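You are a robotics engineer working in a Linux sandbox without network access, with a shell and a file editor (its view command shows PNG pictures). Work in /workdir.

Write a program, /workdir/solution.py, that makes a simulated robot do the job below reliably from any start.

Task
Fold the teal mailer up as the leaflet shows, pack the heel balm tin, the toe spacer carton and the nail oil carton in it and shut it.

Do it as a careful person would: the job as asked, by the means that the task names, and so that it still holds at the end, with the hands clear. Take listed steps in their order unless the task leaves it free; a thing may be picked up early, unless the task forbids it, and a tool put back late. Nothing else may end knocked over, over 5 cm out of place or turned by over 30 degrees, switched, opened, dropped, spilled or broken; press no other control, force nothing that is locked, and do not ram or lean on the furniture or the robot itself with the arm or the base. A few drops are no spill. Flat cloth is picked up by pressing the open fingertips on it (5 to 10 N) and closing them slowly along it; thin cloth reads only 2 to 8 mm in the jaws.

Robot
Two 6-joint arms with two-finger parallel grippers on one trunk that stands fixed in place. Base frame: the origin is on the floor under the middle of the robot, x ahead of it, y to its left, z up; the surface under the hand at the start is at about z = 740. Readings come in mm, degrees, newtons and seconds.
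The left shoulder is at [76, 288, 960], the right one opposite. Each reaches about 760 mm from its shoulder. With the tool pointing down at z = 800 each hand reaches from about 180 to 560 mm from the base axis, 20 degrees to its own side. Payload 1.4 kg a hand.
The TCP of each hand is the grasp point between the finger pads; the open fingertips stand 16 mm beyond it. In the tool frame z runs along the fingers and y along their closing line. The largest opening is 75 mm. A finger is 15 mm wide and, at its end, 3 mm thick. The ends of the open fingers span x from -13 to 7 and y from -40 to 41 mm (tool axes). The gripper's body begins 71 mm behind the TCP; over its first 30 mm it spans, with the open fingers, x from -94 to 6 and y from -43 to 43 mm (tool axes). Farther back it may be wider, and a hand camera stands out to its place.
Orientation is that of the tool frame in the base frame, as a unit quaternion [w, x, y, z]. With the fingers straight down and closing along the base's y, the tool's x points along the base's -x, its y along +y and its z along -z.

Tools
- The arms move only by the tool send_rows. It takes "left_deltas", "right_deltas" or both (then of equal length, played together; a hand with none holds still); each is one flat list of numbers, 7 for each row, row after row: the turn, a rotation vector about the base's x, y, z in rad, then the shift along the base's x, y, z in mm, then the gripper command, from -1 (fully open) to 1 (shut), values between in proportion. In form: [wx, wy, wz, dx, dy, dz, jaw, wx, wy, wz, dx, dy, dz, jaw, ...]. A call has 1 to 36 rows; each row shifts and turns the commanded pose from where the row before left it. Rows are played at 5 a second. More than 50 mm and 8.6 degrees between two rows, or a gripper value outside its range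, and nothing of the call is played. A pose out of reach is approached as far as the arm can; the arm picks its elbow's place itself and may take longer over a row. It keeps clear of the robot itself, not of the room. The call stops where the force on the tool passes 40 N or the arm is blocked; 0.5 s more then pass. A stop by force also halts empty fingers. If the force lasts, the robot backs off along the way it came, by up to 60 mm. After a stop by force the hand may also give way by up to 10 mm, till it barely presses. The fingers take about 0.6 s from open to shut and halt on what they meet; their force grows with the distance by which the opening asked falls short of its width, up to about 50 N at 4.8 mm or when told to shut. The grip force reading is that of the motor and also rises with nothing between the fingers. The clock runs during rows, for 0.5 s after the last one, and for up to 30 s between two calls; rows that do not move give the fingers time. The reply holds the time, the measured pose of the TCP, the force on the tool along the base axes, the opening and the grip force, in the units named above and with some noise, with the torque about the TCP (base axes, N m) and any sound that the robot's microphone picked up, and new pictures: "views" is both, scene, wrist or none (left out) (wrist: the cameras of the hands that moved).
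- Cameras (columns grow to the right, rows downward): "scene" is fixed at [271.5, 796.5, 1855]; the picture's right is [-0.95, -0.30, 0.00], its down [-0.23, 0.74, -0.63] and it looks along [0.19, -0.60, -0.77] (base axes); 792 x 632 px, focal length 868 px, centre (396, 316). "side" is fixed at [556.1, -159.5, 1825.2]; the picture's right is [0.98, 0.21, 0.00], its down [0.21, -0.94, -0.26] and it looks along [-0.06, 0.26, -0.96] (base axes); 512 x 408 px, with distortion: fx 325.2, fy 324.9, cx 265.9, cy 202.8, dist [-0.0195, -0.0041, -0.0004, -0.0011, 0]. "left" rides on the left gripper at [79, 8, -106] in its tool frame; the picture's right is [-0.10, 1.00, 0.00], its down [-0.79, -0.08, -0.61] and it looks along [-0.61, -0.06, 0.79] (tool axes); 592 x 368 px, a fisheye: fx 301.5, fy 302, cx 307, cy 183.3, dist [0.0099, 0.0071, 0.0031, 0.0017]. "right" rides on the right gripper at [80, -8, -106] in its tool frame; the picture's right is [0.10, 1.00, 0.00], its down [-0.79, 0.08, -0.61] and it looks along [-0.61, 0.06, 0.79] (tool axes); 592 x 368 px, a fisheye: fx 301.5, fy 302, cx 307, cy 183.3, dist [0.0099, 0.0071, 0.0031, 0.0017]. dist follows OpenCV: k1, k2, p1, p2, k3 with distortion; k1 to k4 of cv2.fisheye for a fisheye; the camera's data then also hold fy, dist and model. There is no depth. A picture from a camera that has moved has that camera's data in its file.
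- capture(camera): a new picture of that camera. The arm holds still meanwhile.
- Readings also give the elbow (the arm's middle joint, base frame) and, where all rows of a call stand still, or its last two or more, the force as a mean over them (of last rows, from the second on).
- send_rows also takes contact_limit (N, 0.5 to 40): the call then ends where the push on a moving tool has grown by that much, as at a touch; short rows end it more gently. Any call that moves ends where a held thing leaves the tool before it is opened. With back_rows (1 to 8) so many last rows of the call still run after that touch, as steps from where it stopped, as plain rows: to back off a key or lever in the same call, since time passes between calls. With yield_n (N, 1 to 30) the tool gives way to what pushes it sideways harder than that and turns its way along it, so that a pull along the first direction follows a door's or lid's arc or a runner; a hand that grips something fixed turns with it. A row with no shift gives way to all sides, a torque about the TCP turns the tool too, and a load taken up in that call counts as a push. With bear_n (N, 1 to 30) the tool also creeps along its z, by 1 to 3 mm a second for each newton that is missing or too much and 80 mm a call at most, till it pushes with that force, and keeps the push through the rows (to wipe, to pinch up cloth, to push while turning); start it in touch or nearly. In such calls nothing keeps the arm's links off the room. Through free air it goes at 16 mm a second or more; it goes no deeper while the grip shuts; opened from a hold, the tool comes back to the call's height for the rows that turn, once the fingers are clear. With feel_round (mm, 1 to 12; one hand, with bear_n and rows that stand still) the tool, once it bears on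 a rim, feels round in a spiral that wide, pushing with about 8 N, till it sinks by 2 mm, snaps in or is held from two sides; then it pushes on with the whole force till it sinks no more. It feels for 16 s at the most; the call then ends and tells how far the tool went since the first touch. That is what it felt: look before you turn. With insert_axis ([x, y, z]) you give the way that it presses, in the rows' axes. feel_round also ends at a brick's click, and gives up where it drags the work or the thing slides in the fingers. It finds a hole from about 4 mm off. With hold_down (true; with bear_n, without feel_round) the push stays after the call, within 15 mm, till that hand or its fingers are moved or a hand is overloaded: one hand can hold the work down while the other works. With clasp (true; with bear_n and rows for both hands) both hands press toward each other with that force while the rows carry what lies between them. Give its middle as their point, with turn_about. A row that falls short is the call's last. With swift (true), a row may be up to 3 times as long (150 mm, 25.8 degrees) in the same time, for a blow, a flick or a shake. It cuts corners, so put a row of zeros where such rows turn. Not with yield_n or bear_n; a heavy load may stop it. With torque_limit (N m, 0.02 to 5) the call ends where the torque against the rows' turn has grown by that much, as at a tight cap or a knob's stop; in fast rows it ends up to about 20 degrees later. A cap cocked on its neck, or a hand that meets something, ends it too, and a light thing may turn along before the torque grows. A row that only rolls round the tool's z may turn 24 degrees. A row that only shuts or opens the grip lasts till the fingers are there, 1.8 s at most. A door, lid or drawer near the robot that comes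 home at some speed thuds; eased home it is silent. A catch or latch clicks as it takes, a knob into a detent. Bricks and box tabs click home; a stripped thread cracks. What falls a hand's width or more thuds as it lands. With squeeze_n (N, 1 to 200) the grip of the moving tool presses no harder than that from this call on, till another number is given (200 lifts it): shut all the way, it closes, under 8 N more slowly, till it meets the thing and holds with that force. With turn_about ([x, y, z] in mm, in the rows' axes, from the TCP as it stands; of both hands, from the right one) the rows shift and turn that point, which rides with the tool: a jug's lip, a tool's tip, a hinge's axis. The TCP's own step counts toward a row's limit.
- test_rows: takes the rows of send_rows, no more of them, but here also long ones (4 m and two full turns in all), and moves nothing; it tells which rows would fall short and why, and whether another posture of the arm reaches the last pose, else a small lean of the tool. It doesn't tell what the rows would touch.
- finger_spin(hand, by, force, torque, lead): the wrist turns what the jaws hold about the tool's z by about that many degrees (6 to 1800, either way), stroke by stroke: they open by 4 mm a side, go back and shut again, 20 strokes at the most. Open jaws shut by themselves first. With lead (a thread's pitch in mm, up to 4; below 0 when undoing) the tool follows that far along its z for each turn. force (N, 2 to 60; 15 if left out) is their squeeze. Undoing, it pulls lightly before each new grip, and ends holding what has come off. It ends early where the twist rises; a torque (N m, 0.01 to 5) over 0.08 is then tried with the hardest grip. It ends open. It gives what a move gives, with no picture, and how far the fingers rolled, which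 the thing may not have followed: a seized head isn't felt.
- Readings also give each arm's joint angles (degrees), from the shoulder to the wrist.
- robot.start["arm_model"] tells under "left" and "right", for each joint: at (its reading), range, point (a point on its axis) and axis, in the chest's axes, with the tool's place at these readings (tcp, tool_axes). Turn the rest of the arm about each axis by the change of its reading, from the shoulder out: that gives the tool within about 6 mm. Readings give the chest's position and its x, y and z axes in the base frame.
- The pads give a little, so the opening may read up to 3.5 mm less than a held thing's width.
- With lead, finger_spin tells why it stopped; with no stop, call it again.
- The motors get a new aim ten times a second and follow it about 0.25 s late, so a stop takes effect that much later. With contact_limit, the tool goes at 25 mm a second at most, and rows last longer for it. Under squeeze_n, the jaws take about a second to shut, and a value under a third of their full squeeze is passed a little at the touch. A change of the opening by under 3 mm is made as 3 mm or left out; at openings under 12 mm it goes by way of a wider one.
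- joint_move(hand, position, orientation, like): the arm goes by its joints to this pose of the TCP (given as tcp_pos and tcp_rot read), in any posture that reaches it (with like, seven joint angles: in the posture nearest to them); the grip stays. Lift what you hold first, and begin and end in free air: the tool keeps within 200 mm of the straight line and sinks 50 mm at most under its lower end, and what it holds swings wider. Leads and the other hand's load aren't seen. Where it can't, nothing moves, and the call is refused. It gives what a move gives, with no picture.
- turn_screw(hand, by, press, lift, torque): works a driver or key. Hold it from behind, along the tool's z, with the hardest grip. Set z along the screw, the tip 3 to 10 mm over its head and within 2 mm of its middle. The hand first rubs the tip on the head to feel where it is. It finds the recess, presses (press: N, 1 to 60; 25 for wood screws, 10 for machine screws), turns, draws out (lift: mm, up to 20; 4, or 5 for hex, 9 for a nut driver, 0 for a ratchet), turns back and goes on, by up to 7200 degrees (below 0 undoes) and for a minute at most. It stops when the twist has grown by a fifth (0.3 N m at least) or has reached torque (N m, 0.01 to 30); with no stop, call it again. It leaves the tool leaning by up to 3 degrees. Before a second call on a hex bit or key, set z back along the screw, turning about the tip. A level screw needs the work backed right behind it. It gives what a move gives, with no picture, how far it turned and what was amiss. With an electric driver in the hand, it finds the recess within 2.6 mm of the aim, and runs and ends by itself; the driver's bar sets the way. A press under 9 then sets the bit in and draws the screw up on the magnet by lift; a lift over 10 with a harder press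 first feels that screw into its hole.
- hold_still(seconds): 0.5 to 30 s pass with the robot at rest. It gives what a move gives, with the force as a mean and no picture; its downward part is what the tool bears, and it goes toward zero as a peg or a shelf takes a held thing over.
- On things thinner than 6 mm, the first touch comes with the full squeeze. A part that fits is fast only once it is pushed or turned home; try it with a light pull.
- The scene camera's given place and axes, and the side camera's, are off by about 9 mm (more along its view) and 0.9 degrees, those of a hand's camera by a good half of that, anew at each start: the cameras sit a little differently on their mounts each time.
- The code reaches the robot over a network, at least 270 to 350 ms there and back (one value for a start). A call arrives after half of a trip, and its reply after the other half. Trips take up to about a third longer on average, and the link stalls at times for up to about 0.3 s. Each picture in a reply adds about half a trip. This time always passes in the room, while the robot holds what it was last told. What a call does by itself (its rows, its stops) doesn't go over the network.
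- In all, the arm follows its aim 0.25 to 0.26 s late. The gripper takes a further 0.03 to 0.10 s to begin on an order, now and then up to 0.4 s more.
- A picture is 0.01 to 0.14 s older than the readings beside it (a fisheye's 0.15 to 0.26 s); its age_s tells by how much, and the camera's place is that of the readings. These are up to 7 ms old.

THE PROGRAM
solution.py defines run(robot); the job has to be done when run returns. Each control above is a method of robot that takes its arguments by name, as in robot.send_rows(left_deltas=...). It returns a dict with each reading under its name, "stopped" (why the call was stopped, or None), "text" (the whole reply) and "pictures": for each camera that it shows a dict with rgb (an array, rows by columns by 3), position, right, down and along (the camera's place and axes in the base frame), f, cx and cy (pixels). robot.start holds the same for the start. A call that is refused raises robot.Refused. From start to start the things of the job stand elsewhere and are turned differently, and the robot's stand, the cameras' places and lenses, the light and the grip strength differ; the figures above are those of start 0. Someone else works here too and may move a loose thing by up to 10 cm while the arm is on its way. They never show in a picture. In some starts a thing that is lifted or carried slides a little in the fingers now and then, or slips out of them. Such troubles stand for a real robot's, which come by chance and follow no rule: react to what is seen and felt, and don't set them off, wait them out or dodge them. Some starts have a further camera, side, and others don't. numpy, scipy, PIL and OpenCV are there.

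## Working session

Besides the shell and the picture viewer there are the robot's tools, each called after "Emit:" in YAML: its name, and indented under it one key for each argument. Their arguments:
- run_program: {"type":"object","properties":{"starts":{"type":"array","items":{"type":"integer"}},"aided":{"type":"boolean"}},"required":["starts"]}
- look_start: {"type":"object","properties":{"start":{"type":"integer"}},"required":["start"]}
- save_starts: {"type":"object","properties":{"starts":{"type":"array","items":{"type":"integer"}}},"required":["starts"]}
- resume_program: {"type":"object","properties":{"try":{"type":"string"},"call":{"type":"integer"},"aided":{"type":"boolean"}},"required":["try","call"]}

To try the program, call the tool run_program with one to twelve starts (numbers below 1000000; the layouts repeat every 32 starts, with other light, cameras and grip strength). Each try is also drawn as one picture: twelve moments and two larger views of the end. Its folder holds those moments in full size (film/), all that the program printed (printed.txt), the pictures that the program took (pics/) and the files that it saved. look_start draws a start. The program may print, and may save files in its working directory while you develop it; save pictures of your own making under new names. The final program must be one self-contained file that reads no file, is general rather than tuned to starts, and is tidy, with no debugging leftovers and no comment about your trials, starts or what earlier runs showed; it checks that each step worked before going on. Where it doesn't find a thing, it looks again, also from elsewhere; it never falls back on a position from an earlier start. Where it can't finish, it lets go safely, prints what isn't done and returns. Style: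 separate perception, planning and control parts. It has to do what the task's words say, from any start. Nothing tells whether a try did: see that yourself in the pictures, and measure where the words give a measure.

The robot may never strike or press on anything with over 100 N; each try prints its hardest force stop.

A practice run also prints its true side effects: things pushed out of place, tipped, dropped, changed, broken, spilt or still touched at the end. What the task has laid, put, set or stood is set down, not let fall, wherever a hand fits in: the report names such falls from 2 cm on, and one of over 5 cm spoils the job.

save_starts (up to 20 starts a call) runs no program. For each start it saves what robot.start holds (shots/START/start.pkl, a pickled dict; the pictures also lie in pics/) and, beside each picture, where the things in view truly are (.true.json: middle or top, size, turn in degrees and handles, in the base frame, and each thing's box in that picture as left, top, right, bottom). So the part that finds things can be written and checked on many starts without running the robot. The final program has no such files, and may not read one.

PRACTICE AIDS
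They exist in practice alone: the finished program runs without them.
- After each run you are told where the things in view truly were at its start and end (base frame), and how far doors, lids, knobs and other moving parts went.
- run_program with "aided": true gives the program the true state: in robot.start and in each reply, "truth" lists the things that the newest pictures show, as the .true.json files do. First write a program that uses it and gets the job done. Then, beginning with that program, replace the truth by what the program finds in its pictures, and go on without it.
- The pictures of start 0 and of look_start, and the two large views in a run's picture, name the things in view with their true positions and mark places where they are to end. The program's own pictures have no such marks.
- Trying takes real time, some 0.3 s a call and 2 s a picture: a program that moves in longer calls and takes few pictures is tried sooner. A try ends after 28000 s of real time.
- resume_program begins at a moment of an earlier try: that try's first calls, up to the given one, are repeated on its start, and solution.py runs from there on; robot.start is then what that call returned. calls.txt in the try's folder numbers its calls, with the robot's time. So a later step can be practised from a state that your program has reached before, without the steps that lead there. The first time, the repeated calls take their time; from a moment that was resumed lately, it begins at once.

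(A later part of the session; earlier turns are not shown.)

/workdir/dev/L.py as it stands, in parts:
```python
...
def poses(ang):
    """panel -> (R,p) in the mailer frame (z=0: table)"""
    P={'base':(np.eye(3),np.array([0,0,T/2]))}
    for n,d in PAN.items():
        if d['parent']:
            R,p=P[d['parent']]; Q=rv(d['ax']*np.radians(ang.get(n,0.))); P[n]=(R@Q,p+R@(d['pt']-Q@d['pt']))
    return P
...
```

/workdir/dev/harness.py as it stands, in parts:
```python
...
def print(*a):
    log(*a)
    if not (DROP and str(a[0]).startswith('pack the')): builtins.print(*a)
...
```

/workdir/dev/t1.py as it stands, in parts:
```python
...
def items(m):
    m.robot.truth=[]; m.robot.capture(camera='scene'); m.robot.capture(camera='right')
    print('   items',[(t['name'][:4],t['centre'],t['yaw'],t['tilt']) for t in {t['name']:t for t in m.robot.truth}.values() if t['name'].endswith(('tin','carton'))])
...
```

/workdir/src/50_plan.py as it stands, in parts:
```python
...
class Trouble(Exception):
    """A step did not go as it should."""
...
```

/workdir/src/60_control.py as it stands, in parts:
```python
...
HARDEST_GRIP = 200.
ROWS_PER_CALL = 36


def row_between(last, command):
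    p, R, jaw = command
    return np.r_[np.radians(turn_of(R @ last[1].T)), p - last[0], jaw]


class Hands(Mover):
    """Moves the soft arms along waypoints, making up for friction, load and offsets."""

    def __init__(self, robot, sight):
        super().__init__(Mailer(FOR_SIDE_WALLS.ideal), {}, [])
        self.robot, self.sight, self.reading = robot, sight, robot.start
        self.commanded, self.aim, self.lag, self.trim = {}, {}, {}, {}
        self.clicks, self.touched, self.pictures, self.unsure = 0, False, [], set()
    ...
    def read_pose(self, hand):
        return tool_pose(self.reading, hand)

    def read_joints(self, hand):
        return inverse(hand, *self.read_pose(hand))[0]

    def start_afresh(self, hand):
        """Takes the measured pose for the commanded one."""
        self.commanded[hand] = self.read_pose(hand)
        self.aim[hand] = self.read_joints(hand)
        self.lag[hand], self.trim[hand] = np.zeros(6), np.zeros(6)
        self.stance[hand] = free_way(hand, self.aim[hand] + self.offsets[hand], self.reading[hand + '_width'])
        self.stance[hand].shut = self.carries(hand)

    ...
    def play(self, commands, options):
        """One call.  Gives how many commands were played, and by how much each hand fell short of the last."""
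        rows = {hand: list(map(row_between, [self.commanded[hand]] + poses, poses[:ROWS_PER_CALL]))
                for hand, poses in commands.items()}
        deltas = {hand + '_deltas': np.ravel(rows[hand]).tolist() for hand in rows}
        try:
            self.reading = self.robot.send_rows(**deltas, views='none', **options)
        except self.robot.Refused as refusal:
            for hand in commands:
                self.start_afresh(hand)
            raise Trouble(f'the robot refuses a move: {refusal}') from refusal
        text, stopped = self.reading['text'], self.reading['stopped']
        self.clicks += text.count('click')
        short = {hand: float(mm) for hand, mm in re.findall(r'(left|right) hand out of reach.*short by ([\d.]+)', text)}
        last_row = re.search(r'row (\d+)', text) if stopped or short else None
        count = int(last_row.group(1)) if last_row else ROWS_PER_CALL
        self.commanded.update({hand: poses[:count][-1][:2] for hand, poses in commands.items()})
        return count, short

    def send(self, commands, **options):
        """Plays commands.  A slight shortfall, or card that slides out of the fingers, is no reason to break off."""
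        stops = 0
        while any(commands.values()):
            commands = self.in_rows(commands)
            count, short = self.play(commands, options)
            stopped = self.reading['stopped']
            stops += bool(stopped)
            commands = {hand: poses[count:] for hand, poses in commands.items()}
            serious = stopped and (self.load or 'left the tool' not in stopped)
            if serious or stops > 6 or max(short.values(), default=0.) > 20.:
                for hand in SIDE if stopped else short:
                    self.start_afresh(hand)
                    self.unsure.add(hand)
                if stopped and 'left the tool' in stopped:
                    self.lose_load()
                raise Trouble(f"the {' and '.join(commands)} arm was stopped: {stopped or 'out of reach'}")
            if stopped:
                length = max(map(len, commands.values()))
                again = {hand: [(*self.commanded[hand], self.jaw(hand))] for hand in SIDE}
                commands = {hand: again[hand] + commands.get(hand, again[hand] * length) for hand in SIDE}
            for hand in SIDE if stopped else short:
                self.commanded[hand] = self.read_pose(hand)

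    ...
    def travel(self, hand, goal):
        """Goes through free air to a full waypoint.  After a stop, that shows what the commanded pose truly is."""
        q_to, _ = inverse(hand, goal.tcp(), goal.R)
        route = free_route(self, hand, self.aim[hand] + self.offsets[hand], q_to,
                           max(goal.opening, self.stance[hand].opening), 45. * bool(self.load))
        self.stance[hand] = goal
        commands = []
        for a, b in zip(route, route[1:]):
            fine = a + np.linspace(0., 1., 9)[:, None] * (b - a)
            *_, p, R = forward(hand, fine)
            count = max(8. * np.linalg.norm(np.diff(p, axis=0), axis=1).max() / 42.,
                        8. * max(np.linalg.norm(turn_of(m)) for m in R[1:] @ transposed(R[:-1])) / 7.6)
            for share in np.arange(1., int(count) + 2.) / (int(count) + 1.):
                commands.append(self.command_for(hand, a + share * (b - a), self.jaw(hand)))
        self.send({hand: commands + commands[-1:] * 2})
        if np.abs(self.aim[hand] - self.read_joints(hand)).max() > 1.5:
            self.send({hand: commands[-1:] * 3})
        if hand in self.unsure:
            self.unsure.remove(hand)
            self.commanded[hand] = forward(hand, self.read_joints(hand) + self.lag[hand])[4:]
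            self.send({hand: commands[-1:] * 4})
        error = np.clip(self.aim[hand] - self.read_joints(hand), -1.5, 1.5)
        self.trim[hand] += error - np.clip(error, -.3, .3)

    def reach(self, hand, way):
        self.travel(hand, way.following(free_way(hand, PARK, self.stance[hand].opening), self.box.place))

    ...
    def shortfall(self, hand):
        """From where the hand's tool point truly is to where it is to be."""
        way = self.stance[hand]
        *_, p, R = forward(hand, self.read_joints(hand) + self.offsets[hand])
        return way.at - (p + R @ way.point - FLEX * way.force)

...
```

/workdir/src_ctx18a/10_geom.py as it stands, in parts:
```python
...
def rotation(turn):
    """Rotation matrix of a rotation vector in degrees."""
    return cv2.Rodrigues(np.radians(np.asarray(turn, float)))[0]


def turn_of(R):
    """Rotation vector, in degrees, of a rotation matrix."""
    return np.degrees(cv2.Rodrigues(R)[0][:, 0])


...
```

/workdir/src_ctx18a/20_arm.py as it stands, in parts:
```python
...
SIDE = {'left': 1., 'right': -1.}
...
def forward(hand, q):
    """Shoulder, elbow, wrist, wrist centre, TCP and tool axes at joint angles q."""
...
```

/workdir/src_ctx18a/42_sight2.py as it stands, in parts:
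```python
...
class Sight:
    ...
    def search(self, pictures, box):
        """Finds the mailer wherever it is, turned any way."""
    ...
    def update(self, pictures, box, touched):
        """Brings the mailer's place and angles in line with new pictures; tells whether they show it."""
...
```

```bash
cd /workdir && cat src/70_job.py
```

```text
# ======================================================================
# The job: which step is due, and whether it has worked
# ======================================================================

LOOKOUTS = [vec(swing, *arm, 90, 0) for arm in ((5, 90, 82), (25, 65, 70)) for swing in (10, 45, -20)]
UPRIGHT, SQUARE_WING, BENT_TUCK = 72., 79., 46.
REACH = 670.


def sweep_postures(*values):
    return dict(zip(fold_front_ear.limits, values))


class Job:
    def __init__(self, hands):
        self.m, self.box = hands, hands.box
        self.tin = Item('heel balm tin', 'green', (50, 50, 17), 10.)
        self.toe = Item('toe spacer carton', 'orange', (76, 42, 17), 8.)
        self.nail = Item('nail oil carton', 'purple', (84, 30, 18), 8.)
        self.items, self.board = (self.tin, self.toe, self.nail), Item('board', 'wood', (240, 130, 8))
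        self.floorplan, self.board_home, self.stowed, self.count = None, None, {}, collections.Counter()
        self.for_packing, self.in_reserve = FOR_THE_LID, OUT_OF_THE_WAY

    def steps(self):
        """The leaflet's steps: name, the test whether it is done, and what brings it nearer."""
        def folded(name, angle):
            return lambda: self.box[name] > angle

        yield 'find the things', lambda: self.floorplan is not None, self.survey
        yield 'fold up the front wall', folded('front', UPRIGHT), self.front_wall
        yield 'fold up the back wall', self.back_stands, self.back_wall
        for side in (1, -1):
            yield f'fold in the {FLANK[side]} ears', partial(self.ears_in, side), partial(self.side_wall, side)
        for side in (-1, 1):
            yield f'lock the {FLANK[side]} side wall', partial(self.locked, side), partial(self.side_wall, side)
        for item in self.items:
            yield f'pack the {item.name}', partial(self.packed, item), partial(self.pack, item)
        for side in (1, -1):
            yield f'bend the {FLANK[side]} wing', folded(FLANK[side] + ' wing', SQUARE_WING), partial(self.wing, side)
        yield 'bend the tuck', folded('tuck', BENT_TUCK), self.tuck
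        yield 'shut the lid', self.is_shut, self.lid

    def work(self):
        """Goes through the steps in their order; gives the names of those that are not done."""
        steps = list(self.steps())
        for number, (name, done, advance) in enumerate(steps):
            for _ in range(16):
                if done():
                    break
                try:
                    advance()
                    self.stand_back()
                except Trouble as trouble:
                    print(f'{name}: {trouble}')
                    self.recover()
            if not done():
                self.give_up()
                return [step[0] for step in steps[number:]]
        return []

    def give_up(self):
        """Lays back what the right hand carries, and takes both hands away."""
        load = self.m.load
        try:
            if load:
                set_down(self.m, load.item.bottom * Z, 70., load.flip, frame=load.item.place)
        except Trouble as trouble:
            print(f'laying back the {load.item.name}: {trouble}')
        self.recover()

    def stand_back(self):
        """Parks the free hands and looks at the mailer, if need be also from elsewhere."""
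        free = [hand for hand in SIDE if hand not in self.m.grips]
        for q in [PARK] + LOOKOUTS[:1]:
            for hand in free:
                self.m.park(hand, q)
            if self.m.observe(*SIDE):
                for item, place in self.stowed.items():
                    item.place = self.box.absolute(place)
                return
        raise Trouble('the mailer is not seen')

    def recover(self):
        """Takes both hands off the mailer and looks at it."""
        m = self.m
        for _ in range(3):
            try:
                m.relax()
                for hand in sorted(SIDE, key=lambda h: h in m.grips):
                    m.withdraw(hand)
                return self.stand_back()
            except Trouble as trouble:
                print(f'letting go: {trouble}')
                m.observe(*SIDE)

    def attempt(self, move, options, least):
        """Makes a move in the best way near one of the options, if that leaves enough room."""
        choice, room = tune(self.m, move, options)
        if room >= least:
            move(self.m, **choice)
        return room >= least

    def perform(self, move, *options, **fixed):
        if not self.attempt(move, [{**option, **fixed} for option in options or [{}]], -25.):
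            raise Trouble('there is no room to ' + move.__name__.replace('_', ' '))

    def harder(self, name, first, step, last):
        """A value that grows each time the same fold has to be made again."""
        self.count[name] += 1
        return min(first + step * (self.count[name] - 1), last)

    # Finding things

    def survey(self):
        m = self.m
        self.stand_back()
        for item in self.items:
            if not self.locate(item):
                raise Trouble(f'the {item.name} is not seen')
        middle = np.mean([item.place[:2] for item in self.items], 0)
        self.find_board([(*spot, item.place[2] + 90.)
                         for item in (self.toe, self.nail) for spot in (middle, item.place[:2])])
        self.board_home = self.board.place
        near = table_edge(m.pictures, m.sight.mean, self.box.place[0] - 50.)
        self.floorplan = Floorplan(near, max(np.vstack(self.box.outlines())[:, 0].max() + 25., 700.))

    def find_board(self, seeds):
        self.board.place, _ = find_thing(self.m.pictures, self.m.sight.mean, self.board, seeds, 25.)
        self.m.blocks = [self.board, *self.items]

    def spot(self, item):
        """Searches the latest pictures for an item; tells whether they show it."""
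        pictures, state = self.m.pictures, self.m.sight.mean
        seeds = [(*spot, 0.) for spot in strongest_spots(pictures, state, item.colour, item.top, 32, 3, FARTHEST)]
        place, agreement, roll = max(((*find_thing(pictures, state, item.laid(roll, item.bottom), seeds, 20.), roll)
                                      for roll in range(0, 360, 90 if item.handled else 360)), key=lambda fit: fit[1])
        if agreement >= .2:
            self.note(item, place, roll)
        return agreement >= .2

    def note(self, item, place, roll):
        item.place = place
        self.stowed.pop(item, None)
        if self.box.locked and self.box.holds(item):
            self.stowed[item] = self.box.relative(place)
        on_board = self.floorplan is None or self.board.gap(frame_of(place)[1]) == 0.
        item.lay(roll, CARD if item in self.stowed else self.board.top * on_board)

    def inspect(self, item):
        """Looks from close by at where an item is thought to lie; tells whether it is seen."""
        spot = self.box.absolute(.7 * Y * self.box.relative(item.place)) if self.box.holds(item) else item.place
        if not self.attempt(hover, [dict(spot=spot, swing=swing) for swing in (0, 50, -50)], -10.):
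            return False
        self.m.observe('right')
        self.m.park('right')
        return self.spot(item)

    def locate(self, item, closely=False):
        """Looks for an item, if need be also from elsewhere; tells whether it is seen."""
        if self.spot(item) and not closely or closely and self.inspect(item):
            return True
        for q in LOOKOUTS:
            self.m.park('right', q)
            self.m.observe('right')
            if self.spot(item) and (not closely or self.inspect(item)):
                return True
        return False

    # Moving and holding the mailer

    def bring(self, station, exactly=False):
        """Slides the mailer toward the best place for a station; tells whether it did."""
        fuss = .5 if exactly else (.5 if self.m.grips else 1.2) * (1. + .25 * self.count[station])
        goal = self.floorplan.better_place(self.m, station, fuss)
        if goal is None or (np.abs(goal - self.box.place) < fuss * vec(8., 8., 3.)).all():
            return False
        self.count[station] += 1
        route = self.floorplan.route(self.m, goal)
        for hand in list(self.m.grips):
            if not self.attempt(slide, [dict(hand=hand, route=route)], -8.):
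                self.free(hand)
            return True
        for count, least in ((8, 4.), (6, 4.), (4, 4.), (3, -10.)):
            options = [dict(hand=hand, camera=camera, along=along, route=route[:count])
                       for along in (0, -55, 55) for camera in (1, -1) for hand in SIDE]
            if self.attempt(carry, options, least):
                return True
        return False

    def free(self, *hands):
        for hand in hands:
            release(self.m, hand)
            self.m.park(hand)

    # The folds

    def front_wall(self):
        if self.box['front'] < 14.:
            level = (3.2, 4.2, 2.2)[(self.count['pry'] - self.count['drag']) % 3]
            options = [dict(hand=hand, camera=camera, along=along, level=level)
                       for hand in SIDE for camera in (1, -1) for along in (-50, 50)]
            self.count['pry'] += 1
            if not self.attempt(pry_up, options, -3. * self.count['drag']):
                self.drag()
        elif not self.bring(FOR_END_WALLS):
            self.perform(set_front_wall, hand='left', camera=1, angle=self.harder('front', 150., 5., 160.))

    def drag(self):
        _, y, yaw = self.box.place
        self.count['drag'] += 1
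        goal = self.floorplan.better_place(self.m, Station((405, np.clip(y, 60, 260), yaw), (20, 80, .1)), -1.)
        self.perform(drag_blank, *(dict(hand=hand, camera=camera) for camera in (180, 90, 270) for hand in SIDE),
                     route=self.floorplan.route(self.m, goal))

    def back_stands(self):
        tries = self.count['back']
        return self.box['back'] > max(86.5 - 2. * tries, UPRIGHT) and (self.box['lid'] < 10. or tries > 5)

    def back_wall(self):
        if 'right' not in self.m.grips:
            if self.bring(FOR_END_WALLS):
                return
            self.perform(pin_for_lid, lean_u=-30. if self.box['lid'] > 10. else -38.)
        if self.box['back'] + .6 * self.box['lid'] < 10.:
            return self.perform(lift_lid, gently=self.harder('lift', 5.5, 1., 10.))
        self.perform(set_back_wall, angle=self.harder('back', 157., 3., 163.))

    def open_ears(self, side):
        return [end for end in ('front', 'back') if self.box[f'{FLANK[side]} {end} ear'] < UPRIGHT]

    def ears_in(self, side):
        return not self.open_ears(side)

    def locked(self, side):
        return FLANK[side] + ' outer' in self.box.locked

    def side_wall(self, side):
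        hand, holder = FLANK[side], FLANK[-side]
        rolled = self.box[hand + ' top'] + self.box[hand + ' inner']
        if self.m.clicks and self.box[hand + ' outer'] > 75. and rolled > 160.:
            self.m.clicks = 0
            return note_locked(self.box, side)
        self.free(hand)
        if (side < 0 or holder not in self.m.grips) and self.bring(FOR_SIDE_WALLS):
            return
        if holder not in self.m.grips:
            self.perform(hold, hand=holder, camera=-side, lean=30., along=-side * 63., tilt=11.)
        raised = self.box[hand + ' outer'] > 25.
        if not raised and self.open_ears(side):
            for end in self.open_ears(side):
                self.perform({'front': fold_front_ear, 'back': fold_back_ear}[end], side=side,
                             angle=self.harder((end, side), 159., 5., 169.))
        elif self.box['back'] < (86. if raised else 80.) - self.count['stand']:
            self.perform(stand_back_wall, side=side, push=self.harder('stand', 3.5, 1., 6.))
        else:
            self.perform(roll_side_wall if raised else raise_side_wall, side=side)

    def packed(self, item):
        """Whether an item lies in the mailer, clear of where the tuck and the wings will go."""
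        if item not in self.stowed:
            return False
        u, v, yaw = self.stowed[item]
        extent = item.half if item.round else np.abs(rz(yaw)[:2, :2]) @ item.half
        return (u - extent[0] > -55. and abs(v) + extent[1] < 86.) or self.count[item] > 1

    def slot(self, item):
        """Where along the mailer an item has most room."""
        def room(v):
            spot = frame_of(self.box.absolute(v * Y))[1]
            return min((other.gap(spot) for other in self.stowed if other is not item), default=0.)

        return max(np.arange(53., -54., -1.), key=room)

    def pack(self, item):
        m = self.m
        if m.grips:
            return self.bring(self.for_packing) or self.free(*SIDE)
        if not m.load and not self.ready_to_take(item):
            return
        v, facings = self.slot(item), (-90, -135, 180) if item.round else (180,)
        self.count[item] += self.stowed.pop(item, None) is not None
        item.handled = True
        if m.load:
            self.perform(put_in, *(dict(facing=facing) for facing in facings), v=v)
        else:
            self.perform(pack, *(dict(flip=flip, facing=facing, lean=lean) for facing in facings
                                 for lean in ((20, 38) if item.round else (38,)) for flip in item.flips),
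                         item=item, v=v)
        item.place = self.box.absolute(v * Y)
        item.lay(item.roll, CARD)
        m.blocks = [self.board, *self.items]
        self.stand_back()
        self.spot(item)

    def ready_to_take(self, item):
        """Finds an item and makes room for taking it; tells whether it is to be taken now."""
        if not self.locate(item, item.handled):
            if not self.box.holds(item):
                raise Trouble(f'the {item.name} is not seen')
            print(f'the {item.name} left the hand over the mailer and is seen nowhere: it may not be packed')
            self.note(item, self.box.absolute(self.slot(item) * Y), 0)
        for other in self.items[self.items.index(item) + 1:]:
            self.spot(other)
        self.find_board([self.board.place])
        return not (self.packed(item) or self.bring(self.for_packing) or self.draw_near(item) or self.make_way(item))

    def draw_near(self, item):
        """Draws the board nearer, but never far out of its place, if an item is out of reach; tells whether it did."""
        allowed = 38. - np.linalg.norm((self.board.place - self.board_home)[:2])
        if np.linalg.norm((item.place - shoulder('right'))[:2]) < REACH or allowed < 14. or self.count['board'] > 3:
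            return False
        self.count['board'] += 1
        return self.attempt(draw_board, [dict(board=self.board, distance=allowed)], -10.)

    def make_way(self, item):
        """Slides the mailer to the other place for packing if it is in the way of taking an item."""
        room = room_to_take(self.m, item, self.box.place)
        if room >= 10. or room > room_to_take(self.m, item, self.in_reserve.ideal) - 2.:
            return False
        self.for_packing, self.in_reserve = self.in_reserve, self.for_packing
        return self.bring(self.for_packing, exactly=True)

    def perform_on_lid(self, move, **choice):
        """Makes a move at the lid, or first slides the mailer to where there is room for it."""
        if self.bring(FOR_THE_LID):
            return
        if not self.attempt(move, [choice], 0.):
            if self.bring(FOR_THE_LID, exactly=True):
                return
            self.perform(move, choice)
        self.count[move, choice['side']] += 1

    def wing(self, side):
        postures = sweep_postures(*{1: (3, 33, 220, -53, -15, 249), -1: (-1, 46, 144, -53, 27, 257)}[side])
        self.perform_on_lid(fold_wing, **postures, side=side, camera=-side,
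                            angle=min(169. + 3. * self.count[fold_wing, side], 175.))

    def tuck(self):
        self.perform_on_lid(fold_tuck, side=-1, camera=-1, angle=min(115. + 6. * self.count[fold_tuck, -1], 127.))

    def lid(self):
        if self.box['lid'] < 68.:
            self.perform_on_lid(lead_tuck_in, side=-1, camera=-1)
        else:
            self.perform(press_lid, dict(hand='right'), dict(hand='left'))
            self.count['press'] += 1

    def is_shut(self):
        return self.count['press'] > 0 and self.box['lid'] > 79. and self.box['tuck'] > 75.
```

```bash
cd /workdir && grep -n "^def " src/56_moves2.py && sed -n '/^def draw_board/,/^def /p' src/56_moves2.py; ls runs | tail -8; tail -60 runs/087*/printed.txt
```

```text
18:def hover(m, spot, lean, swing, distance):
25:def descend(m, *stages):
33:def pick_up(m, item, flip, lean, tilt, skew):
59:def room_to_take(m, item, place):
66:def set_down(m, spot, rise, *axes, frame=None):
83:def put_in(m, v, facing, u, shift, swing, more_lean, more_tilt):
89:def pack(m, item, flip, lean, tilt, skew, **placing):
95:def draw_board(m, board, distance, lean, swing):
115:def clamping(m, name, spot, approach, camera, folds, **more):
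122:def hold_tuck(m, side, camera, lean, along):
142:def fold_wing(m, side, camera, lean, along, angle, **postures):
153:def fold_tuck(m, side, camera, lean, along, lid, angle):
164:def crease_moment(angle, rest):
171:def lead_tuck_in(m, side, camera, lean, along, first_tilt, stop_u, stop_v, stop_camera):
215:def press_lid(m, hand, v, lean_u, lean_v, camera):
def draw_board(m, board, distance, lean, swing):
    """Draws the board toward the right shoulder, with the shut fingertips on a bare spot of it."""
    turn, origin = frame_of(board.place)
    home = unit((shoulder('right') - origin) * (X + Y)) @ turn
    R = leaning(np.degrees(np.arctan2(home[1], home[0])) + swing, lean, 0.)
    spots = np.array(list(itertools.product(*np.linspace(16. - board.half, board.half - 16., 25).T, [board.top])))
    room = np.min([block.gap(origin + (spots - 5 * home) @ turn.T) for block in m.blocks if block is not board], 0)
    spot = spots[np.argmax(np.minimum(room, 22.) + .05 * spots @ home - .1 * np.abs(spots @ np.cross(home, Z)))]

    def touching(shift, **more):
        return Way(spot + shift, R, tip_corner(R, -Z), 0., frame=board.place, **more)

    m.reach('right', touching(60 * Z))
    m.look_at(board)
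    descend(m, [touching(25 * Z, step=12.)], [touching(-2 * Z, step=5.)],
            [Way(force=-12 * Z), touching(distance * home, force=6 * home - 12 * Z, step=5.), Way(rows=2)])
    m.push_home('right', turn @ home @ rz(m.box.place[2]), 11.)
    lift_off(m, 'right')


def clamping(m, name, spot, approach, camera, folds, **more):
083_start180
083_start181
083_start182
083_start186
084_start177
085_start177
086_start182
087_start182
pack the heel balm tin: the right hand stops 13 mm short
pack the heel balm tin: the right hand stops 20 mm short
pack the heel balm tin: the right fingers stand 44 mm apart, not 45 to 55
stopped
wall 05:40:38 05:45:06 calls 335 time 743.8 real 268
```

```bash
cd /workdir && sed -n 1,95p src/56_moves2.py; grep -n "def lift_off" -A14 src/55_moves.py; grep -n "out of reach" runs/087_start182/calls.txt | cut -c1-400 | head
```

```text
class Load:
    """An item between the right hand's fingers; `flip` is the camera's azimuth in the item's frame."""

    def __init__(self, item, flip, lean, tilt):
        self.item, self.flip, self.lean, self.tilt = item, flip, lean, tilt
        self.width = 2 * item.half[1]

    def way(self, spot, azimuth, more_lean=0., more_tilt=0., **more):
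        """The waypoint at which the lowest corner of the fingertips is level with a spot between them."""
        lean, tilt = self.lean + more_lean, self.tilt + more_tilt
        return Way(spot + .5 * self.width * abs(sin(tilt)) * Z, leaning(azimuth, lean, tilt),
                   vec(7. * np.tanh(self.lean / 5.), 0., 16.), **more)


@tunable(lean=(-15, -12, 45), swing=(-100, 0, 100), distance=(230, 270, 360))
def hover(m, spot, lean, swing, distance):
    """Holds the right hand's camera over a spot on the table, with the open fingers beside it in the picture."""
    x, y, _ = shoulder('right') - spot
    R = leaning(np.degrees(np.arctan2(y, x)) + swing, lean, 0.)
    m.reach('right', Way(R @ (TIP - LENS - distance * ry(-14.) @ Z), R, TIP, OPEN, frame=spot * (X + Y)))


def descend(m, *stages):
    """Goes down stage by stage, so that a hand that is caught on something does not wind up and then strike."""
    for ways in stages:
        m.check_down('right', 'the right hand', 12.)
        m.move('right', *ways)


@tunable(lean=(34, 38, 46), tilt=(-9, 0, 9), skew=(-16, 0, 16))
def pick_up(m, item, flip, lean, tilt, skew):
    """Takes a carton off its middle, so that it will lie farther back in the mailer than the fingers can go."""
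    load, spot = Load(item, flip, lean, tilt), 9. * (not item.disc) * heading(flip)
    turn, origin = frame_of(item.place)
    sides = origin + (spot + np.outer((.5, -.5), load.width * heading(flip + 90.))) @ turn.T
    others = [block for block in m.blocks if block is not item]
    gap = min([33.] + [block.gap(sides).min() for block in others if block.top > item.bottom])
    spare = max(gap - 3., 8.)

    def gripping(height, **more):
        return load.way(spot + height * Z, flip + skew, frame=item.place, **more)

    m.reach('right', gripping(item.top + 45., opening=min(load.width + 30. + .5 * abs(skew), OPEN)))
    m.look_at(item)
    m.blocks = others
    descend(m, [gripping(item.top + 12., opening=min(load.width + spare + .5 * abs(skew), OPEN), step=12.)],
            [gripping(item.bottom + 2., step=6.), Way(opening=load.width + min(spare, 12.), rows=2)], [TOUCH_DOWN])
    m.move('right', Way(opening=load.width, shut=True), still=6, squeeze=item.squeeze)
    held = m.width('right', load.width)
    load.width = min(item.size[1:], key=lambda width: abs(width - held))
    m.check_grip('right', load.width - 5., load.width + 5.)
    m.load = load
    m.move('right', Way(force=NO_FORCE), gripping(item.bottom + 20., step=8.), gripping(item.top + 45.))
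    m.check_grip('right', load.width / 2, OPEN)


def room_to_take(m, item, place):
    """The room that there would be for taking an item, if the mailer stood at a place."""
    trial = Rehearsal(m)
    trial.box.place = place
    return tune(trial, pick_up, [dict(item=item, flip=flip) for flip in item.flips])[1]


def set_down(m, spot, rise, *axes, frame=None):
    load = m.load

    def over(height, **more):
        return load.way(spot + height * Z, *axes, frame=frame, **more)

    m.reach('right', over(rise, shut=True))
    if frame is None:
        m.look('right')
    m.check_grip('right', load.width / 2, OPEN)
    descend(m, [over(rise - 10.), over(55., step=15.)], [over(25., step=15.)], [over(2., step=6.), TOUCH_DOWN])
    m.load = None
    m.move('right', Way(force=-Z, opening=load.width + 8., shut=False, rows=3), over(25., force=NO_FORCE, step=8.),
           over(rise))


@tunable(u=(-9, -4, 2), shift=(-3, 0, 3), swing=(-12, 0, 12), more_lean=(-12, -4, 12), more_tilt=(-15, 0, 15))
def put_in(m, v, facing, u, shift, swing, more_lean, more_tilt):
    """Sets the load down on the mailer's base, with the camera toward the azimuth `facing`."""
    set_down(m, vec(u, v + shift, CARD), 95., facing + swing, more_lean, more_tilt)


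@tunable(**dict(pick_up.limits, lean=(-15, 38, 49)), **put_in.limits)
def pack(m, item, flip, lean, tilt, skew, **placing):
    pick_up(m, item, flip, lean, tilt, skew)
    put_in(m, **placing)


@tunable(lean=(0, 20, 42), swing=(-40, 0, 40))
def draw_board(m, board, distance, lean, swing):
219:def lift_off(m, hand, distance=40.):
220-    at, R = m.here(hand)
221-    m.move(hand, Way(force=NO_FORCE), Way(at + 10 * Z, step=10.), Way(at + 10 * Z - distance * R[:, 2]))
222-
223-
224-@tunable(back=(0, 50, 60), up=(0, 20, 70))
225-def back_away(m, hand, back, up):
226-    at, R = m.here(hand)
227-    m.move(hand, Way(at + up * Z - back * R[:, 2], step=15.))
228-
229-
230-def fingertip_on(m, name, u, v, folds, R, force, **more):
231-    """The waypoint at which the shut fingertips have pushed a panel to these angles."""
232-    spot, normal = m.box.folded(folds).on_panel(name, u, v)
233-    return Way(spot - CARD / 2 * normal, R, tip_corner(R, normal), force=force * normal, folds=folds, **more)
```

```bash
cd /workdir && cat dev/shortstat.py; ls runs/087_start182; sed -n 1,60p dev/harness.py
```

```text
import glob,re,sys,collections,numpy as np
S=collections.defaultdict(list)
for g in sys.argv[1:]:
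  for f in sorted(glob.glob(f'/workdir/runs/{g}_start*/trace.txt')):
    cur=None
    for l in open(f):
        m=re.match(r' = (\w+) ',l)
        if m and 'REFUSED' not in l: cur=m.group(1); k=0
        if l.startswith('#') or not l.startswith(' '): cur=None
        m=re.search(r'~(\d+) (move|travel) (\w) at \[([-\d ]+)\] short \[([-\d ]+)\]',l)
        if m and cur:
            s=np.array(m.group(5).split(),float); S[cur,k,m.group(2)].append((s[2],np.hypot(*s[:2]),f.split('/')[-2]+':'+m.group(1))); k+=1
for key,v in sorted(S.items()):
    z=np.array([a[0] for a in v]); h=np.array([a[1] for a in v])
    if z.min()<-9 or h.max()>22 or key[0]=='pack' and len(v)>20: print(key,len(v),'z pct',np.percentile(z,[0,5,50,100]).round(),v[z.argmin()][2],'| xy',np.percentile(h,[50,100]).round(),v[h.argmax()][2])
calls.txt
film
film.png
finds.pkl
log.pkl
looks.pkl
marks.pkl
pics
printed.txt
solution.py
trace.txt
# ---- dev harness (appended to src) ----
import pickle, os, time, traceback, copy
np.set_printoptions(precision=1,suppress=True,linewidth=200)
TRUTH_NAME={'front':'front wall','back':'back wall','lid':'lid','tuck':'tuck'}
for _f in ('left','right'):
    TRUTH_NAME.update({f'{_f} front ear':f'{_f} front ear',f'{_f} back ear':f'{_f} back ear',f'{_f} outer':f'{_f} outer wall',f'{_f} top':f'{_f} wall top',f'{_f} inner':f'{_f} inner wall',f'{_f} wing':f'{_f} lid wing'})
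SHORT={n:''.join(w[0] for w in n.split()).upper() if ' ' in n else n[:2] for n in INDEX}
def truth_of(things):
    T={}
    for t in things: T.setdefault(t['name'],t)
    ang={n:T['teal mailer '+k]['now'] for n,k in TRUTH_NAME.items() if 'teal mailer '+k in T and 'now' in T['teal mailer '+k]}
    for k in T:
        if k.startswith('teal mailer tuck'): ang['tuck']=T[k]['now']
    place=None
    if 'teal mailer' in T:
        m=T['teal mailer']; A=[(0,0)];B=[m['centre'][:2]]
        for k,uv in (('front wall',(-61.5,0)),('back wall',(61.5,0)),('left outer wall',(0,103)),('right outer wall',(0,-103))):
            if 'teal mailer '+k in T: A.append(uv);B.append(T['teal mailer '+k]['pivot'][:2])
        A=np.array(A,float);B=np.array(B,float); yaw=m['yaw']+90.
        if len(A)>=4:
            a=A-A.mean(0);b=B-B.mean(0); y2=np.degrees(np.arctan2((a[:,0]*b[:,1]-a[:,1]*b[:,0]).sum(),(a*b).sum()))
            yaw=yaw+np.clip(wrap(y2-yaw),-.5,.5)
        c=B.mean(0)-rz(yaw)[:2,:2]@A.mean(0); place=vec(*c,wrap(yaw))
    return place,ang,T
DIG=0; THR=3
def fmt(ang,all=False): return ' '.join(f'{SHORT[n]}={a:.{DIG}f}' for n,a in ang.items() if all or abs(a)>1.5)

import io, builtins
LOG=[]
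def log(*a): LOG.append(' '.join(map(str,a)))
def print(*a):
    log(*a)
    if not (DROP and str(a[0]).startswith('pack the')): builtins.print(*a)
def ints(v): return '['+' '.join(f'{x:.0f}' for x in v)+']'
class Recorder:
    def __init__(s,robot,first): s.robot=robot; s.start=robot.start; s.calls=first; s.log=[]; s.Refused=robot.Refused; s.truth=[]
    def __getattr__(s,name):
        f=getattr(s.robot,name)
        def g(*a,**k):
            r=f(*a,**k); s.calls+=1
            s.log.append((s.calls,name,k,{x:y for x,y in r.items() if x!='pictures'},list(r.get('pictures',{}))))
            extra=[l for l in r.get('text','').split('\n') if not re.match(r'(time_s|left_|right_|chest|right joints|left joints|stops so far)',l)]
            if any(extra) and name in('send_rows','hold_still'): log('   TEXT',s.calls,str(extra)[:230])
            if r.get('pictures'): s.truth=list(r.get('truth',[]))+s.truth
            return r
        return g
class DevHands(Hands):
    def note(s,hand,tag):
        T,o=frame_of(s.box.place)
        log(f'      ~{s.robot.calls} {tag} {hand[0]} at',ints(s.here(hand)[0]),'short',ints(s.shortfall(hand)@T),'w',s.reading[hand+'_width'])
    def move(s,hand,*ways,**k):
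        snap=SNAP.get(CUR[0])
        if snap and SPLIT and len(ways)>1:
            for w in ways: s.move(hand,w,**k)
            return
        try: super().move(hand,*ways,**k)
        finally: s.note(hand,'move')
        if snap: s.photograph(*snap); s.compare('peek')
    def travel(s,hand,goal):
        s.travelling=True
```

```bash
cd /workdir && grep -v "^   *true\|^   *est" runs/087_start182/trace.txt | cut -c1-260 | head -120
```

```text
   [225] look lr 0.96 [429 71 -1] err [-10 2 0]  
# pack the heel balm tin @225 t=516 real=3
   [225] spot True heel [749 -185 26] roll 0 bot 8 q 0.65 true [759 -187 756] 65.0 tilt 0
   [225] spot True toe  [674 -158 70] roll 0 bot 8 q 0.60 true [683 -160 756] 71.0 tilt 0
   [225] spot True nail [603 -133 75] roll 0 bot 8 q 0.64 true [612 -135 757] 76.0 tilt 0
   board [675 -162 161] q 0.66
 = draw_board Rik=11@0/12 lean=23 swing=3 distance=36 
      ~227 travel r at [202 -265 68] short [-3 -4 -4] w 0.0
   [228] look_at boar [680 -161 161] roll 0 bot 0 q 0.43
      ~229 move r at [208 -264 33] short [-1 -4 -2] w 0.0
      ~230 move r at [208 -264 6] short [1 -4 -2] w 0.0
      ~231 move r at [173 -272 8] short [-17 -7 1] w 0.0
      ~232 move r at [173 -272 8] short [-13 -6 2] w 0.0
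      ~233 move r at [173 -272 8] short [-9 -5 4] w 0.0
      ~234 move r at [158 -276 55] short [2 3 3] w 0.0
      ~235 travel r at [-87 -436 271] short [1 -1 3] w 0.0
   [238] look lr 0.96 [429 71 -1] err [-10 2 0]  
# pack the heel balm tin @238 t=542 real=31
   [238] spot True heel [736 -189 -13] roll 0 bot 8 q 0.66 true [746 -192 756] 65.0 tilt 0
   [238] spot True toe  [660 -163 70] roll 0 bot 8 q 0.61 true [670 -165 756] 70.0 tilt 0
   [238] spot True nail [589 -139 75] roll 0 bot 8 q 0.65 true [599 -139 757] 75.0 tilt 0
   board [661 -166 161] q 0.65
 = draw_board Rik=11@0/11 lean=20 swing=0 distance=22 
      ~240 travel r at [188 -269 68] short [-6 -3 -3] w 0.0
   [241] look_at boar [671 -169 161] roll 0 bot 0 q 0.45
      ~242 move r at [198 -272 33] short [-9 1 -13] w 0.0
pack the heel balm tin: the right hand stops 13 mm short
      ~243 move r at [181 -276 100] short [-2 2 -4] w 0.0
      ~245 travel r at [-87 -435 271] short [1 -1 -2] w 0.0
   [248] look lr 0.96 [429 71 -1] err [-10 2 0]  
# pack the heel balm tin @248 t=560 real=47
   [248] spot True heel [736 -189 1] roll 0 bot 8 q 0.66 true [746 -192 756] 65.0 tilt 0
   [248] spot True toe  [660 -162 69] roll 0 bot 8 q 0.61 true [670 -165 756] 70.0 tilt 0
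   [248] spot True nail [589 -139 75] roll 0 bot 8 q 0.65 true [599 -139 757] 75.0 tilt 0
   board [662 -167 161] q 0.65
 = draw_board Rik=11@0/11 lean=20 swing=0 distance=22 
      ~249 travel r at [189 -269 68] short [-4 -3 -5] w 0.0
   [250] look_at boar [667 -162 161] roll 0 bot 0 q 0.44
      ~251 move r at [194 -265 33] short [-1 1 -1] w 0.0
      ~252 move r at [194 -265 6] short [3 -0 -3] w 0.0
      ~253 move r at [173 -270 8] short [-15 -3 0] w 0.0
      ~254 move r at [173 -270 8] short [-15 -3 1] w 0.0
      ~255 move r at [173 -270 8] short [-12 -3 3] w 0.0
      ~256 move r at [160 -273 56] short [3 1 3] w 0.0
      ~257 travel r at [-87 -435 271] short [2 0 -3] w 0.0
   [260] look lr 0.96 [429 71 -1] err [-10 2 0]  
# pack the heel balm tin @260 t=582 real=72
   [260] spot True heel [734 -190 49] roll 0 bot 8 q 0.66 true [743 -193 756] 65.0 tilt 0
   [260] spot True toe  [658 -163 70] roll 0 bot 8 q 0.61 true [667 -165 756] 70.0 tilt 0
   [260] spot True nail [587 -139 75] roll 0 bot 8 q 0.65 true [596 -140 757] 75.0 tilt 0
   board [659 -167 160] q 0.65
 = draw_board Lik=12@0/11 lean=20 swing=0 distance=20 
      ~261 travel r at [186 -270 68] short [-2 -5 1] w 0.0
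   [262] look_at boar [665 -162 161] roll 0 bot 0 q 0.47
      ~263 move r at [192 -265 33] short [2 -1 1] w 0.0
      ~264 move r at [192 -265 6] short [1 -0 -3] w 0.0
      ~265 move r at [173 -270 8] short [-14 -4 -0] w 0.0
      ~266 move r at [173 -270 8] short [-14 -3 0] w 0.0
      ~267 move r at [173 -270 8] short [-10 -2 2] w 0.0
      ~268 move r at [160 -273 56] short [2 1 3] w 0.0
      ~269 travel r at [-88 -435 271] short [1 -2 2] w 0.0
   [272] look lr 0.96 [429 71 -1] err [-10 2 0]  
# pack the heel balm tin @272 t=605 real=97
   [272] spot True heel [731 -191 -52] roll 0 bot 8 q 0.66 true [740 -194 756] 65.0 tilt 0
   [272] spot True toe  [655 -164 69] roll 0 bot 8 q 0.60 true [664 -166 756] 70.0 tilt 0
   [272] spot True nail [584 -140 75] roll 0 bot 8 q 0.64 true [593 -141 757] 75.0 tilt 0
   board [656 -168 160] q 0.65
 = pack Rbox=5@17/22 lean=49 tilt=-3 skew=0 u=-4 shift=-0 swing=3 more_lean=-10 more_tilt=-9 flip=240 facing=180 v=53 
      ~273 travel r at [315 -261 71] short [1 -2 -0] w 75.0
   [274] look_at heel [742 -188 -52] roll 0 bot 8 q 0.61 true [740 -194 756] 65.0 tilt 0
      ~275 move r at [326 -257 38] short [-1 -1 -2] w 75.0
      ~276 move r at [326 -257 11] short [-13 -3 -20] w 62.1
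pack the heel balm tin: the right hand stops 20 mm short
   TEXT 277 ['right hand out of reach, approached as far as the arm can: row 1 (row 1: the arm is stretched; short by 0.0 mm and 4.0 degrees)']
      ~278 move r at [326 -257 11] short [-10 -3 0] w 73.9
      ~279 move r at [289 -265 64] short [19 4 41] w 73.9
      ~281 travel r at [-87 -435 271] short [18 1 34] w 73.9
   [284] look lr 0.96 [429 71 -1] err [-10 2 0]  
# pack the heel balm tin @284 t=634 real=131
   [284] spot True heel [727 -189 20] roll 0 bot 8 q 0.65 0.14 0.42 0.14 true [736 -192 756] 65.0 tilt 0
 = hover Lik=12@0/1 lean=43 swing=-21 distance=266 
      ~286 travel r at [232 -244 111] short [23 -12 42] w 73.9
   [288] look r 0.85 [429 71 -1] err [-10 2 0]  
      ~290 travel r at [-87 -435 271] short [17 2 28] w 73.9
   [290] spot True heel [744 -190 20] roll 180 bot 8 q 0.51 0.08 0.53 0.08 true [736 -192 756] 65.0 tilt 0
   [290] spot True toe  [647 -165 62] roll 0 bot 8 q 0.48 true [654 -169 756] 72.0 tilt 0
   [290] spot True nail [587 -137 72] roll 0 bot 8 q 0.58 true [593 -141 757] 75.0 tilt 0
   board [659 -164 159] q 0.60 [666 -168 744] 70.0
 = pack Rik=-0@0/22 lean=49 tilt=-1 skew=-8 u=-4 shift=-0 swing=3 more_lean=-8 more_tilt=-7 flip=180 facing=180 v=53 
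      ~292 travel r at [329 -259 71] short [29 -13 43] w 73.9
   [293] look_at heel [748 -182 20] roll 180 bot 8 q -0.02 true [736 -192 756] 65.0 tilt 0
      ~294 move r at [333 -251 38] short [15 -2 27] w 73.9
      ~295 move r at [333 -251 11] short [-4 -4 1] w 62.1
      ~296 move r at [333 -251 11] short [-8 -3 2] w 62.1
      ~297 move r at [333 -251 11] short [-9 -1 2] w 43.8
pack the heel balm tin: the right fingers stand 44 mm apart, not 45 to 55
      ~298 move r at [333 -251 11] short [-9 -2 1] w 43.8
      ~299 move r at [333 -251 11] short [-9 -2 1] w 55.8
      ~300 move r at [296 -260 63] short [15 6 51] w 55.8
      ~302 travel r at [-87 -435 271] short [18 -0 27] w 55.8
   [305] look lr 0.96 [429 71 -1] err [-10 2 0]  
# pack the heel balm tin @305 t=682 real=187
   [305] spot True heel [727 -186 -176] roll 0 bot 8 q 0.65 0.14 0.32 0.14 true [736 -189 756] 66.0 tilt 0
 = hover Lik=12@0/1 lean=38 swing=9 distance=283 
      ~307 travel r at [232 -283 128] short [22 -13 43] w 74.9
   [309] look r 0.94 [429 71 -1] err [-10 3 0]  
      ~311 travel r at [-87 -436 271] short [22 1 17] w 74.9
   [311] spot True heel [729 -184 -72] roll 0 bot 8 q 0.54 0.13 0.48 0.13 true [736 -189 756] 66.0 tilt 0
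   [311] spot True toe  [651 -164 72] roll 0 bot 8 q 0.61 true [654 -169 756] 72.0 tilt 0
   [311] spot True nail [589 -135 75] roll 0 bot 8 q 0.63 true [594 -141 757] 75.0 tilt 0
   board [657 -167 161] q 0.55 [667 -168 744] 70.0
 = pack Rbox=5@17/22 lean=49 tilt=-3 skew=-0 u=-3 shift=1 swing=8 more_lean=-9 more_tilt=-8 flip=270 facing=180 v=53 
      ~313 travel r at [313 -255 71] short [28 -14 37] w 74.9
   [314] look_at heel [730 -185 -72] roll 0 bot 8 q 0.51 true [736 -189 756] 66.0 tilt 0
      ~315 move r at [314 -255 38] short [13 -4 26] w 74.9
      ~316 move r at [314 -255 11] short [-9 -5 1] w 62.7
      ~317 move r at [314 -255 11] short [-12 -4 2] w 62.7
      ~318 move r at [314 -255 11] short [-14 -4 2] w 48.0
      ~319 move r at [314 -255 71] short [26 -0 54] w 48.0
      ~321 travel r at [-3 54 103] short [13 -0 41] w 48.0
```

```bash
cd /workdir && grep -h -o "out of reach.*" runs/07[0-9]_*/trace.txt runs/08[0-3]_*/trace.txt | cut -c1-230 | sed 's/out of reach, approached as far as the arm can//' | sort | uniq -c | sort -rn | head -50; grep -c "out of reach" runs/08[0-3]_*/trace.txt | grep -v ":0"
```

```text
      1 : row 1 (row 1: the arm can't take that pose from this posture; short by 15.0 mm and 3.0 degrees)"]
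```

```bash
cd /workdir && python3 - <<'P'
import glob,re,numpy as np
v=[]
for f in sorted(glob.glob('runs/07[1-9]_start*/trace.txt')+glob.glob('runs/08[0-3]_start*/trace.txt')):
    for l in open(f):
        m=re.search(r'~(\d+) travel (\w) at \[([-\d ]+)\] short \[([-\d ]+)\]',l)
        if m: v.append((np.linalg.norm(np.array(m.group(4).split(),float)),f.split('/')[1]+':'+m.group(1)))
a=np.array([x[0] for x in v]); print(len(a),np.percentile(a,[50,90,99,99.9,100]).round(1))
print([(round(x[0]),x[1]) for x in sorted(v)[::-1][:50]])
P
```

```text
2198 [ 3.6  6.8 18.3 31.8 40. ]
[(40, '083_start177:39'), (33, '083_start177:74'), (32, '083_start177:141'), (31, '083_start177:93'), (30, '083_start177:83'), (28, '083_start177:201'), (28, '083_start177:69'), (28, '083_start177:44'), (28, '083_start177:189'), (28, '083_start177:177'), (27, '083_start177:54'), (27, '083_start177:129'), (27, '083_start177:117'), (26, '083_start177:105'), (26, '083_start177:153'), (26, '083_start177:59'), (26, '083_start177:165'), (19, '077_start138:332'), (19, '076_start68:156'), (19, '077_start138:337'), (19, '071_start68:348'), (19, '071_start68:153'), (18, '071_start68:360'), (18, '071_start68:59'), (17, '083_start177:208'), (17, '072_start68:108'), (16, '071_start68:168'), (16, '083_start177:100'), (15, '083_start177:112'), (14, '071_start68:292'), (14, '083_start177:124'), (13, '077_start138:341'), (13, '083_start177:136'), (13, '071_start68:196'), (13, '083_start180:281'), (12, '071_start68:68'), (12, '083_start177:196'), (12, '077_start133:343'), (12, '071_start67:537'), (12, '083_start177:160'), (12, '071_start68:191'), (12, '072_start68:117'), (12, '083_start177:184'), (12, '083_start170:297'), (12, '083_start180:316'), (11, '083_start180:276'), (11, '076_start68:191'), (11, '071_start68:39'),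 (11, '071_start64:292'), (11, '083_start182:302')]
```

```bash
cd /workdir && cp -r src src_ctx19a && python3 - <<'P'
f='src/60_control.py'; s=open(f).read()
s=s.replace('''    return np.r_[np.radians(turn_of(R @ last[1].T)), p - last[0], jaw]

''','''    return np.r_[np.radians(turn_of(R @ last[1].T)), p - last[0], jaw]


def short_of(asked, measured, mm, degrees):
    """The pose that falls short of the one asked by so much, toward the measured one."""
    shift, turn = measured[0] - asked[0], turn_of(measured[1] @ asked[1].T)
    return (asked[0] + shift * mm / max(np.linalg.norm(shift), mm, 1e-6),
            rotation(turn * degrees / max(np.linalg.norm(turn), degrees, 1e-6)) @ asked[1])

''')
s=s.replace('''ROWS_PER_CALL = 36
''','''ROWS_PER_CALL = 36
OUT_OF_REACH = re.compile(r'(left|right) hand out of reach.*short by ([\\d.]+) mm and ([\\d.]+)')
''')
s=s.replace('''        short = {hand: float(mm) for hand, mm in re.findall(r'(left|right) hand out of reach.*short by ([\\d.]+)', text)}
''','''        short = {hand: (float(mm), float(degrees)) for hand, mm, degrees in OUT_OF_REACH.findall(text)}
''')
s=s.replace('''        self.commanded.update({hand: poses[:count][-1][:2] for hand, poses in commands.items()})
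        return count, short
''','''        self.commanded.update({hand: poses[:count][-1][:2] for hand, poses in commands.items()})
        for hand in SIDE if stopped else short:
            measured = self.read_pose(hand)
            self.commanded[hand] = measured if stopped else short_of(self.commanded[hand], measured, *short[hand])
            self.unsure.add(hand)
        return count, max((mm for mm, _ in short.values()), default=0.)
''')
s=s.replace('''Gives how many commands were played, and by how much each hand fell short of the last.''','''Gives how many commands were played, and by how much a hand fell short of the last.''')
s=s.replace('''            if serious or stops > 6 or max(short.values(), default=0.) > 20.:
                for hand in SIDE if stopped else short:
                    self.start_afresh(hand)
                    self.unsure.add(hand)
''','''            if serious or stops > 6 or short > 20.:
                for hand in SIDE if stopped else commands:
                    self.start_afresh(hand)
''')
open(f,'w').write(s)
P
grep -n "if stopped:" -B3 -A8 src/60_control.py
```

```text
132-                if stopped and 'left the tool' in stopped:
133-                    self.lose_load()
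134-                raise Trouble(f"the {' and '.join(commands)} arm was stopped: {stopped or 'out of reach'}")
135:            if stopped:
136-                length = max(map(len, commands.values()))
137-                again = {hand: [(*self.commanded[hand], self.jaw(hand))] for hand in SIDE}
138-                commands = {hand: again[hand] + commands.get(hand, again[hand] * length) for hand in SIDE}
139-            for hand in SIDE if stopped else short:
140-                self.commanded[hand] = self.read_pose(hand)
141-
142-    def move(self, hand, *ways, still=0, squeeze=None, brace=0.):
143-        """With brace, the other hand meets that share of the level push as it comes."""
```

```bash
cd /workdir && cp src_ctx19a/60_control.py src/60_control.py && python3 - <<'P'
f='src/60_control.py'; s=open(f).read()
def rep(a,b):
    global s
    assert s.count(a)==1,a
    s=s.replace(a,b)
rep('''    return np.r_[np.radians(turn_of(R @ last[1].T)), p - last[0], jaw]

''','''    return np.r_[np.radians(turn_of(R @ last[1].T)), p - last[0], jaw]


def short_of(asked, measured, mm, degrees):
    """The pose that falls short of the one asked by so much, toward the measured one."""
    shift, turn = measured[0] - asked[0], turn_of(measured[1] @ asked[1].T)
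    return (asked[0] + shift * mm / max(np.linalg.norm(shift), mm, 1e-6),
            rotation(turn * degrees / max(np.linalg.norm(turn), degrees, 1e-6)) @ asked[1])

''')
rep('''ROWS_PER_CALL = 36
''','''ROWS_PER_CALL = 36
OUT_OF_REACH = re.compile(r'(left|right) hand out of reach.*short by ([\\d.]+) mm and ([\\d.]+)')
''')
rep('''        short = {hand: float(mm) for hand, mm in re.findall(r'(left|right) hand out of reach.*short by ([\\d.]+)', text)}
''','''        short = {hand: (float(mm), float(degrees)) for hand, mm, degrees in OUT_OF_REACH.findall(text)}
''')
rep('''        return count, short
''','''        for hand in short:
            self.commanded[hand] = short_of(self.commanded[hand], self.read_pose(hand), *short[hand])
        self.unsure.update(SIDE if stopped else short)
        return count, max((mm for mm, _ in short.values()), default=0.)
''')
rep('''and by how much each hand fell short of the last.''','''and by how much a hand fell short of the last.''')
rep('''            if serious or stops > 6 or max(short.values(), default=0.) > 20.:
                for hand in SIDE if stopped else short:
                    self.start_afresh(hand)
                    self.unsure.add(hand)
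''','''            if serious or stops > 6 or short > 20.:
                for hand in SIDE if stopped else commands:
                    self.start_afresh(hand)
''')
rep('''            for hand in SIDE if stopped else short:
                self.commanded[hand] = self.read_pose(hand)
''','''                self.commanded = {hand: self.read_pose(hand) for hand in SIDE}
''')
rep('''            for hand in commands:
                self.start_afresh(hand)
            raise Trouble(f'the robot refuses''','''            for hand in commands:
                self.start_afresh(hand)
            self.unsure.update(commands)
            raise Trouble(f'the robot refuses''')
rep('''        if hand in self.unsure:
            self.unsure.remove(hand)
            self.commanded[hand] = forward(hand, self.read_joints(hand) + self.lag[hand])[4:]
            self.send({hand: commands[-1:] * 4})
''','''        if hand in self.unsure and np.linalg.norm(self.shortfall(hand)) > 7.:
            self.commanded[hand] = forward(hand, self.read_joints(hand) + self.lag[hand] + self.trim[hand])[4:]
            self.send({hand: commands[-1:] * 4})
        self.unsure.discard(hand)
''')
open(f,'w').write(s)
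P
sed -n 100,145p src/60_control.py; grep -h -o "out of reach.*" runs/*/trace.txt | grep -v "short by [0-9.]* mm and [0-9.]* degrees" | cut -c1-260| head
```

```text
        deltas = {hand + '_deltas': np.ravel(rows[hand]).tolist() for hand in rows}
        try:
            self.reading = self.robot.send_rows(**deltas, views='none', **options)
        except self.robot.Refused as refusal:
            for hand in commands:
                self.start_afresh(hand)
            self.unsure.update(commands)
            raise Trouble(f'the robot refuses a move: {refusal}') from refusal
        text, stopped = self.reading['text'], self.reading['stopped']
        self.clicks += text.count('click')
        short = {hand: (float(mm), float(degrees)) for hand, mm, degrees in OUT_OF_REACH.findall(text)}
        last_row = re.search(r'row (\d+)', text) if stopped or short else None
        count = int(last_row.group(1)) if last_row else ROWS_PER_CALL
        self.commanded.update({hand: poses[:count][-1][:2] for hand, poses in commands.items()})
        for hand in short:
            self.commanded[hand] = short_of(self.commanded[hand], self.read_pose(hand), *short[hand])
        self.unsure.update(SIDE if stopped else short)
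        return count, max((mm for mm, _ in short.values()), default=0.)

    def send(self, commands, **options):
        """Plays commands.  A slight shortfall, or card that slides out of the fingers, is no reason to break off."""
        stops = 0
        while any(commands.values()):
            commands = self.in_rows(commands)
            count, short = self.play(commands, options)
            stopped = self.reading['stopped']
            stops += bool(stopped)
            commands = {hand: poses[count:] for hand, poses in commands.items()}
            serious = stopped and (self.load or 'left the tool' not in stopped)
            if serious or stops > 6 or short > 20.:
                for hand in SIDE if stopped else commands:
                    self.start_afresh(hand)
                if stopped and 'left the tool' in stopped:
                    self.lose_load()
                raise Trouble(f"the {' and '.join(commands)} arm was stopped: {stopped or 'out of reach'}")
            if stopped:
                length = max(map(len, commands.values()))
                again = {hand: [(*self.commanded[hand], self.jaw(hand))] for hand in SIDE}
                commands = {hand: again[hand] + commands.get(hand, again[hand] * length) for hand in SIDE}
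                self.commanded = {hand: self.read_pose(hand) for hand in SIDE}

    def move(self, hand, *ways, still=0, squeeze=None, brace=0.):
        """With brace, the other hand meets that share of the level push as it comes."""
        commands, forces, self.touched = {hand: []}, [], True
        for way in ways:
            track, _ = self.advance(hand, way)
out of reach
out of reach
out of reach
out of reach
out of reach
out of reach
out of reach
out of reach
out of reach
out of reach
```

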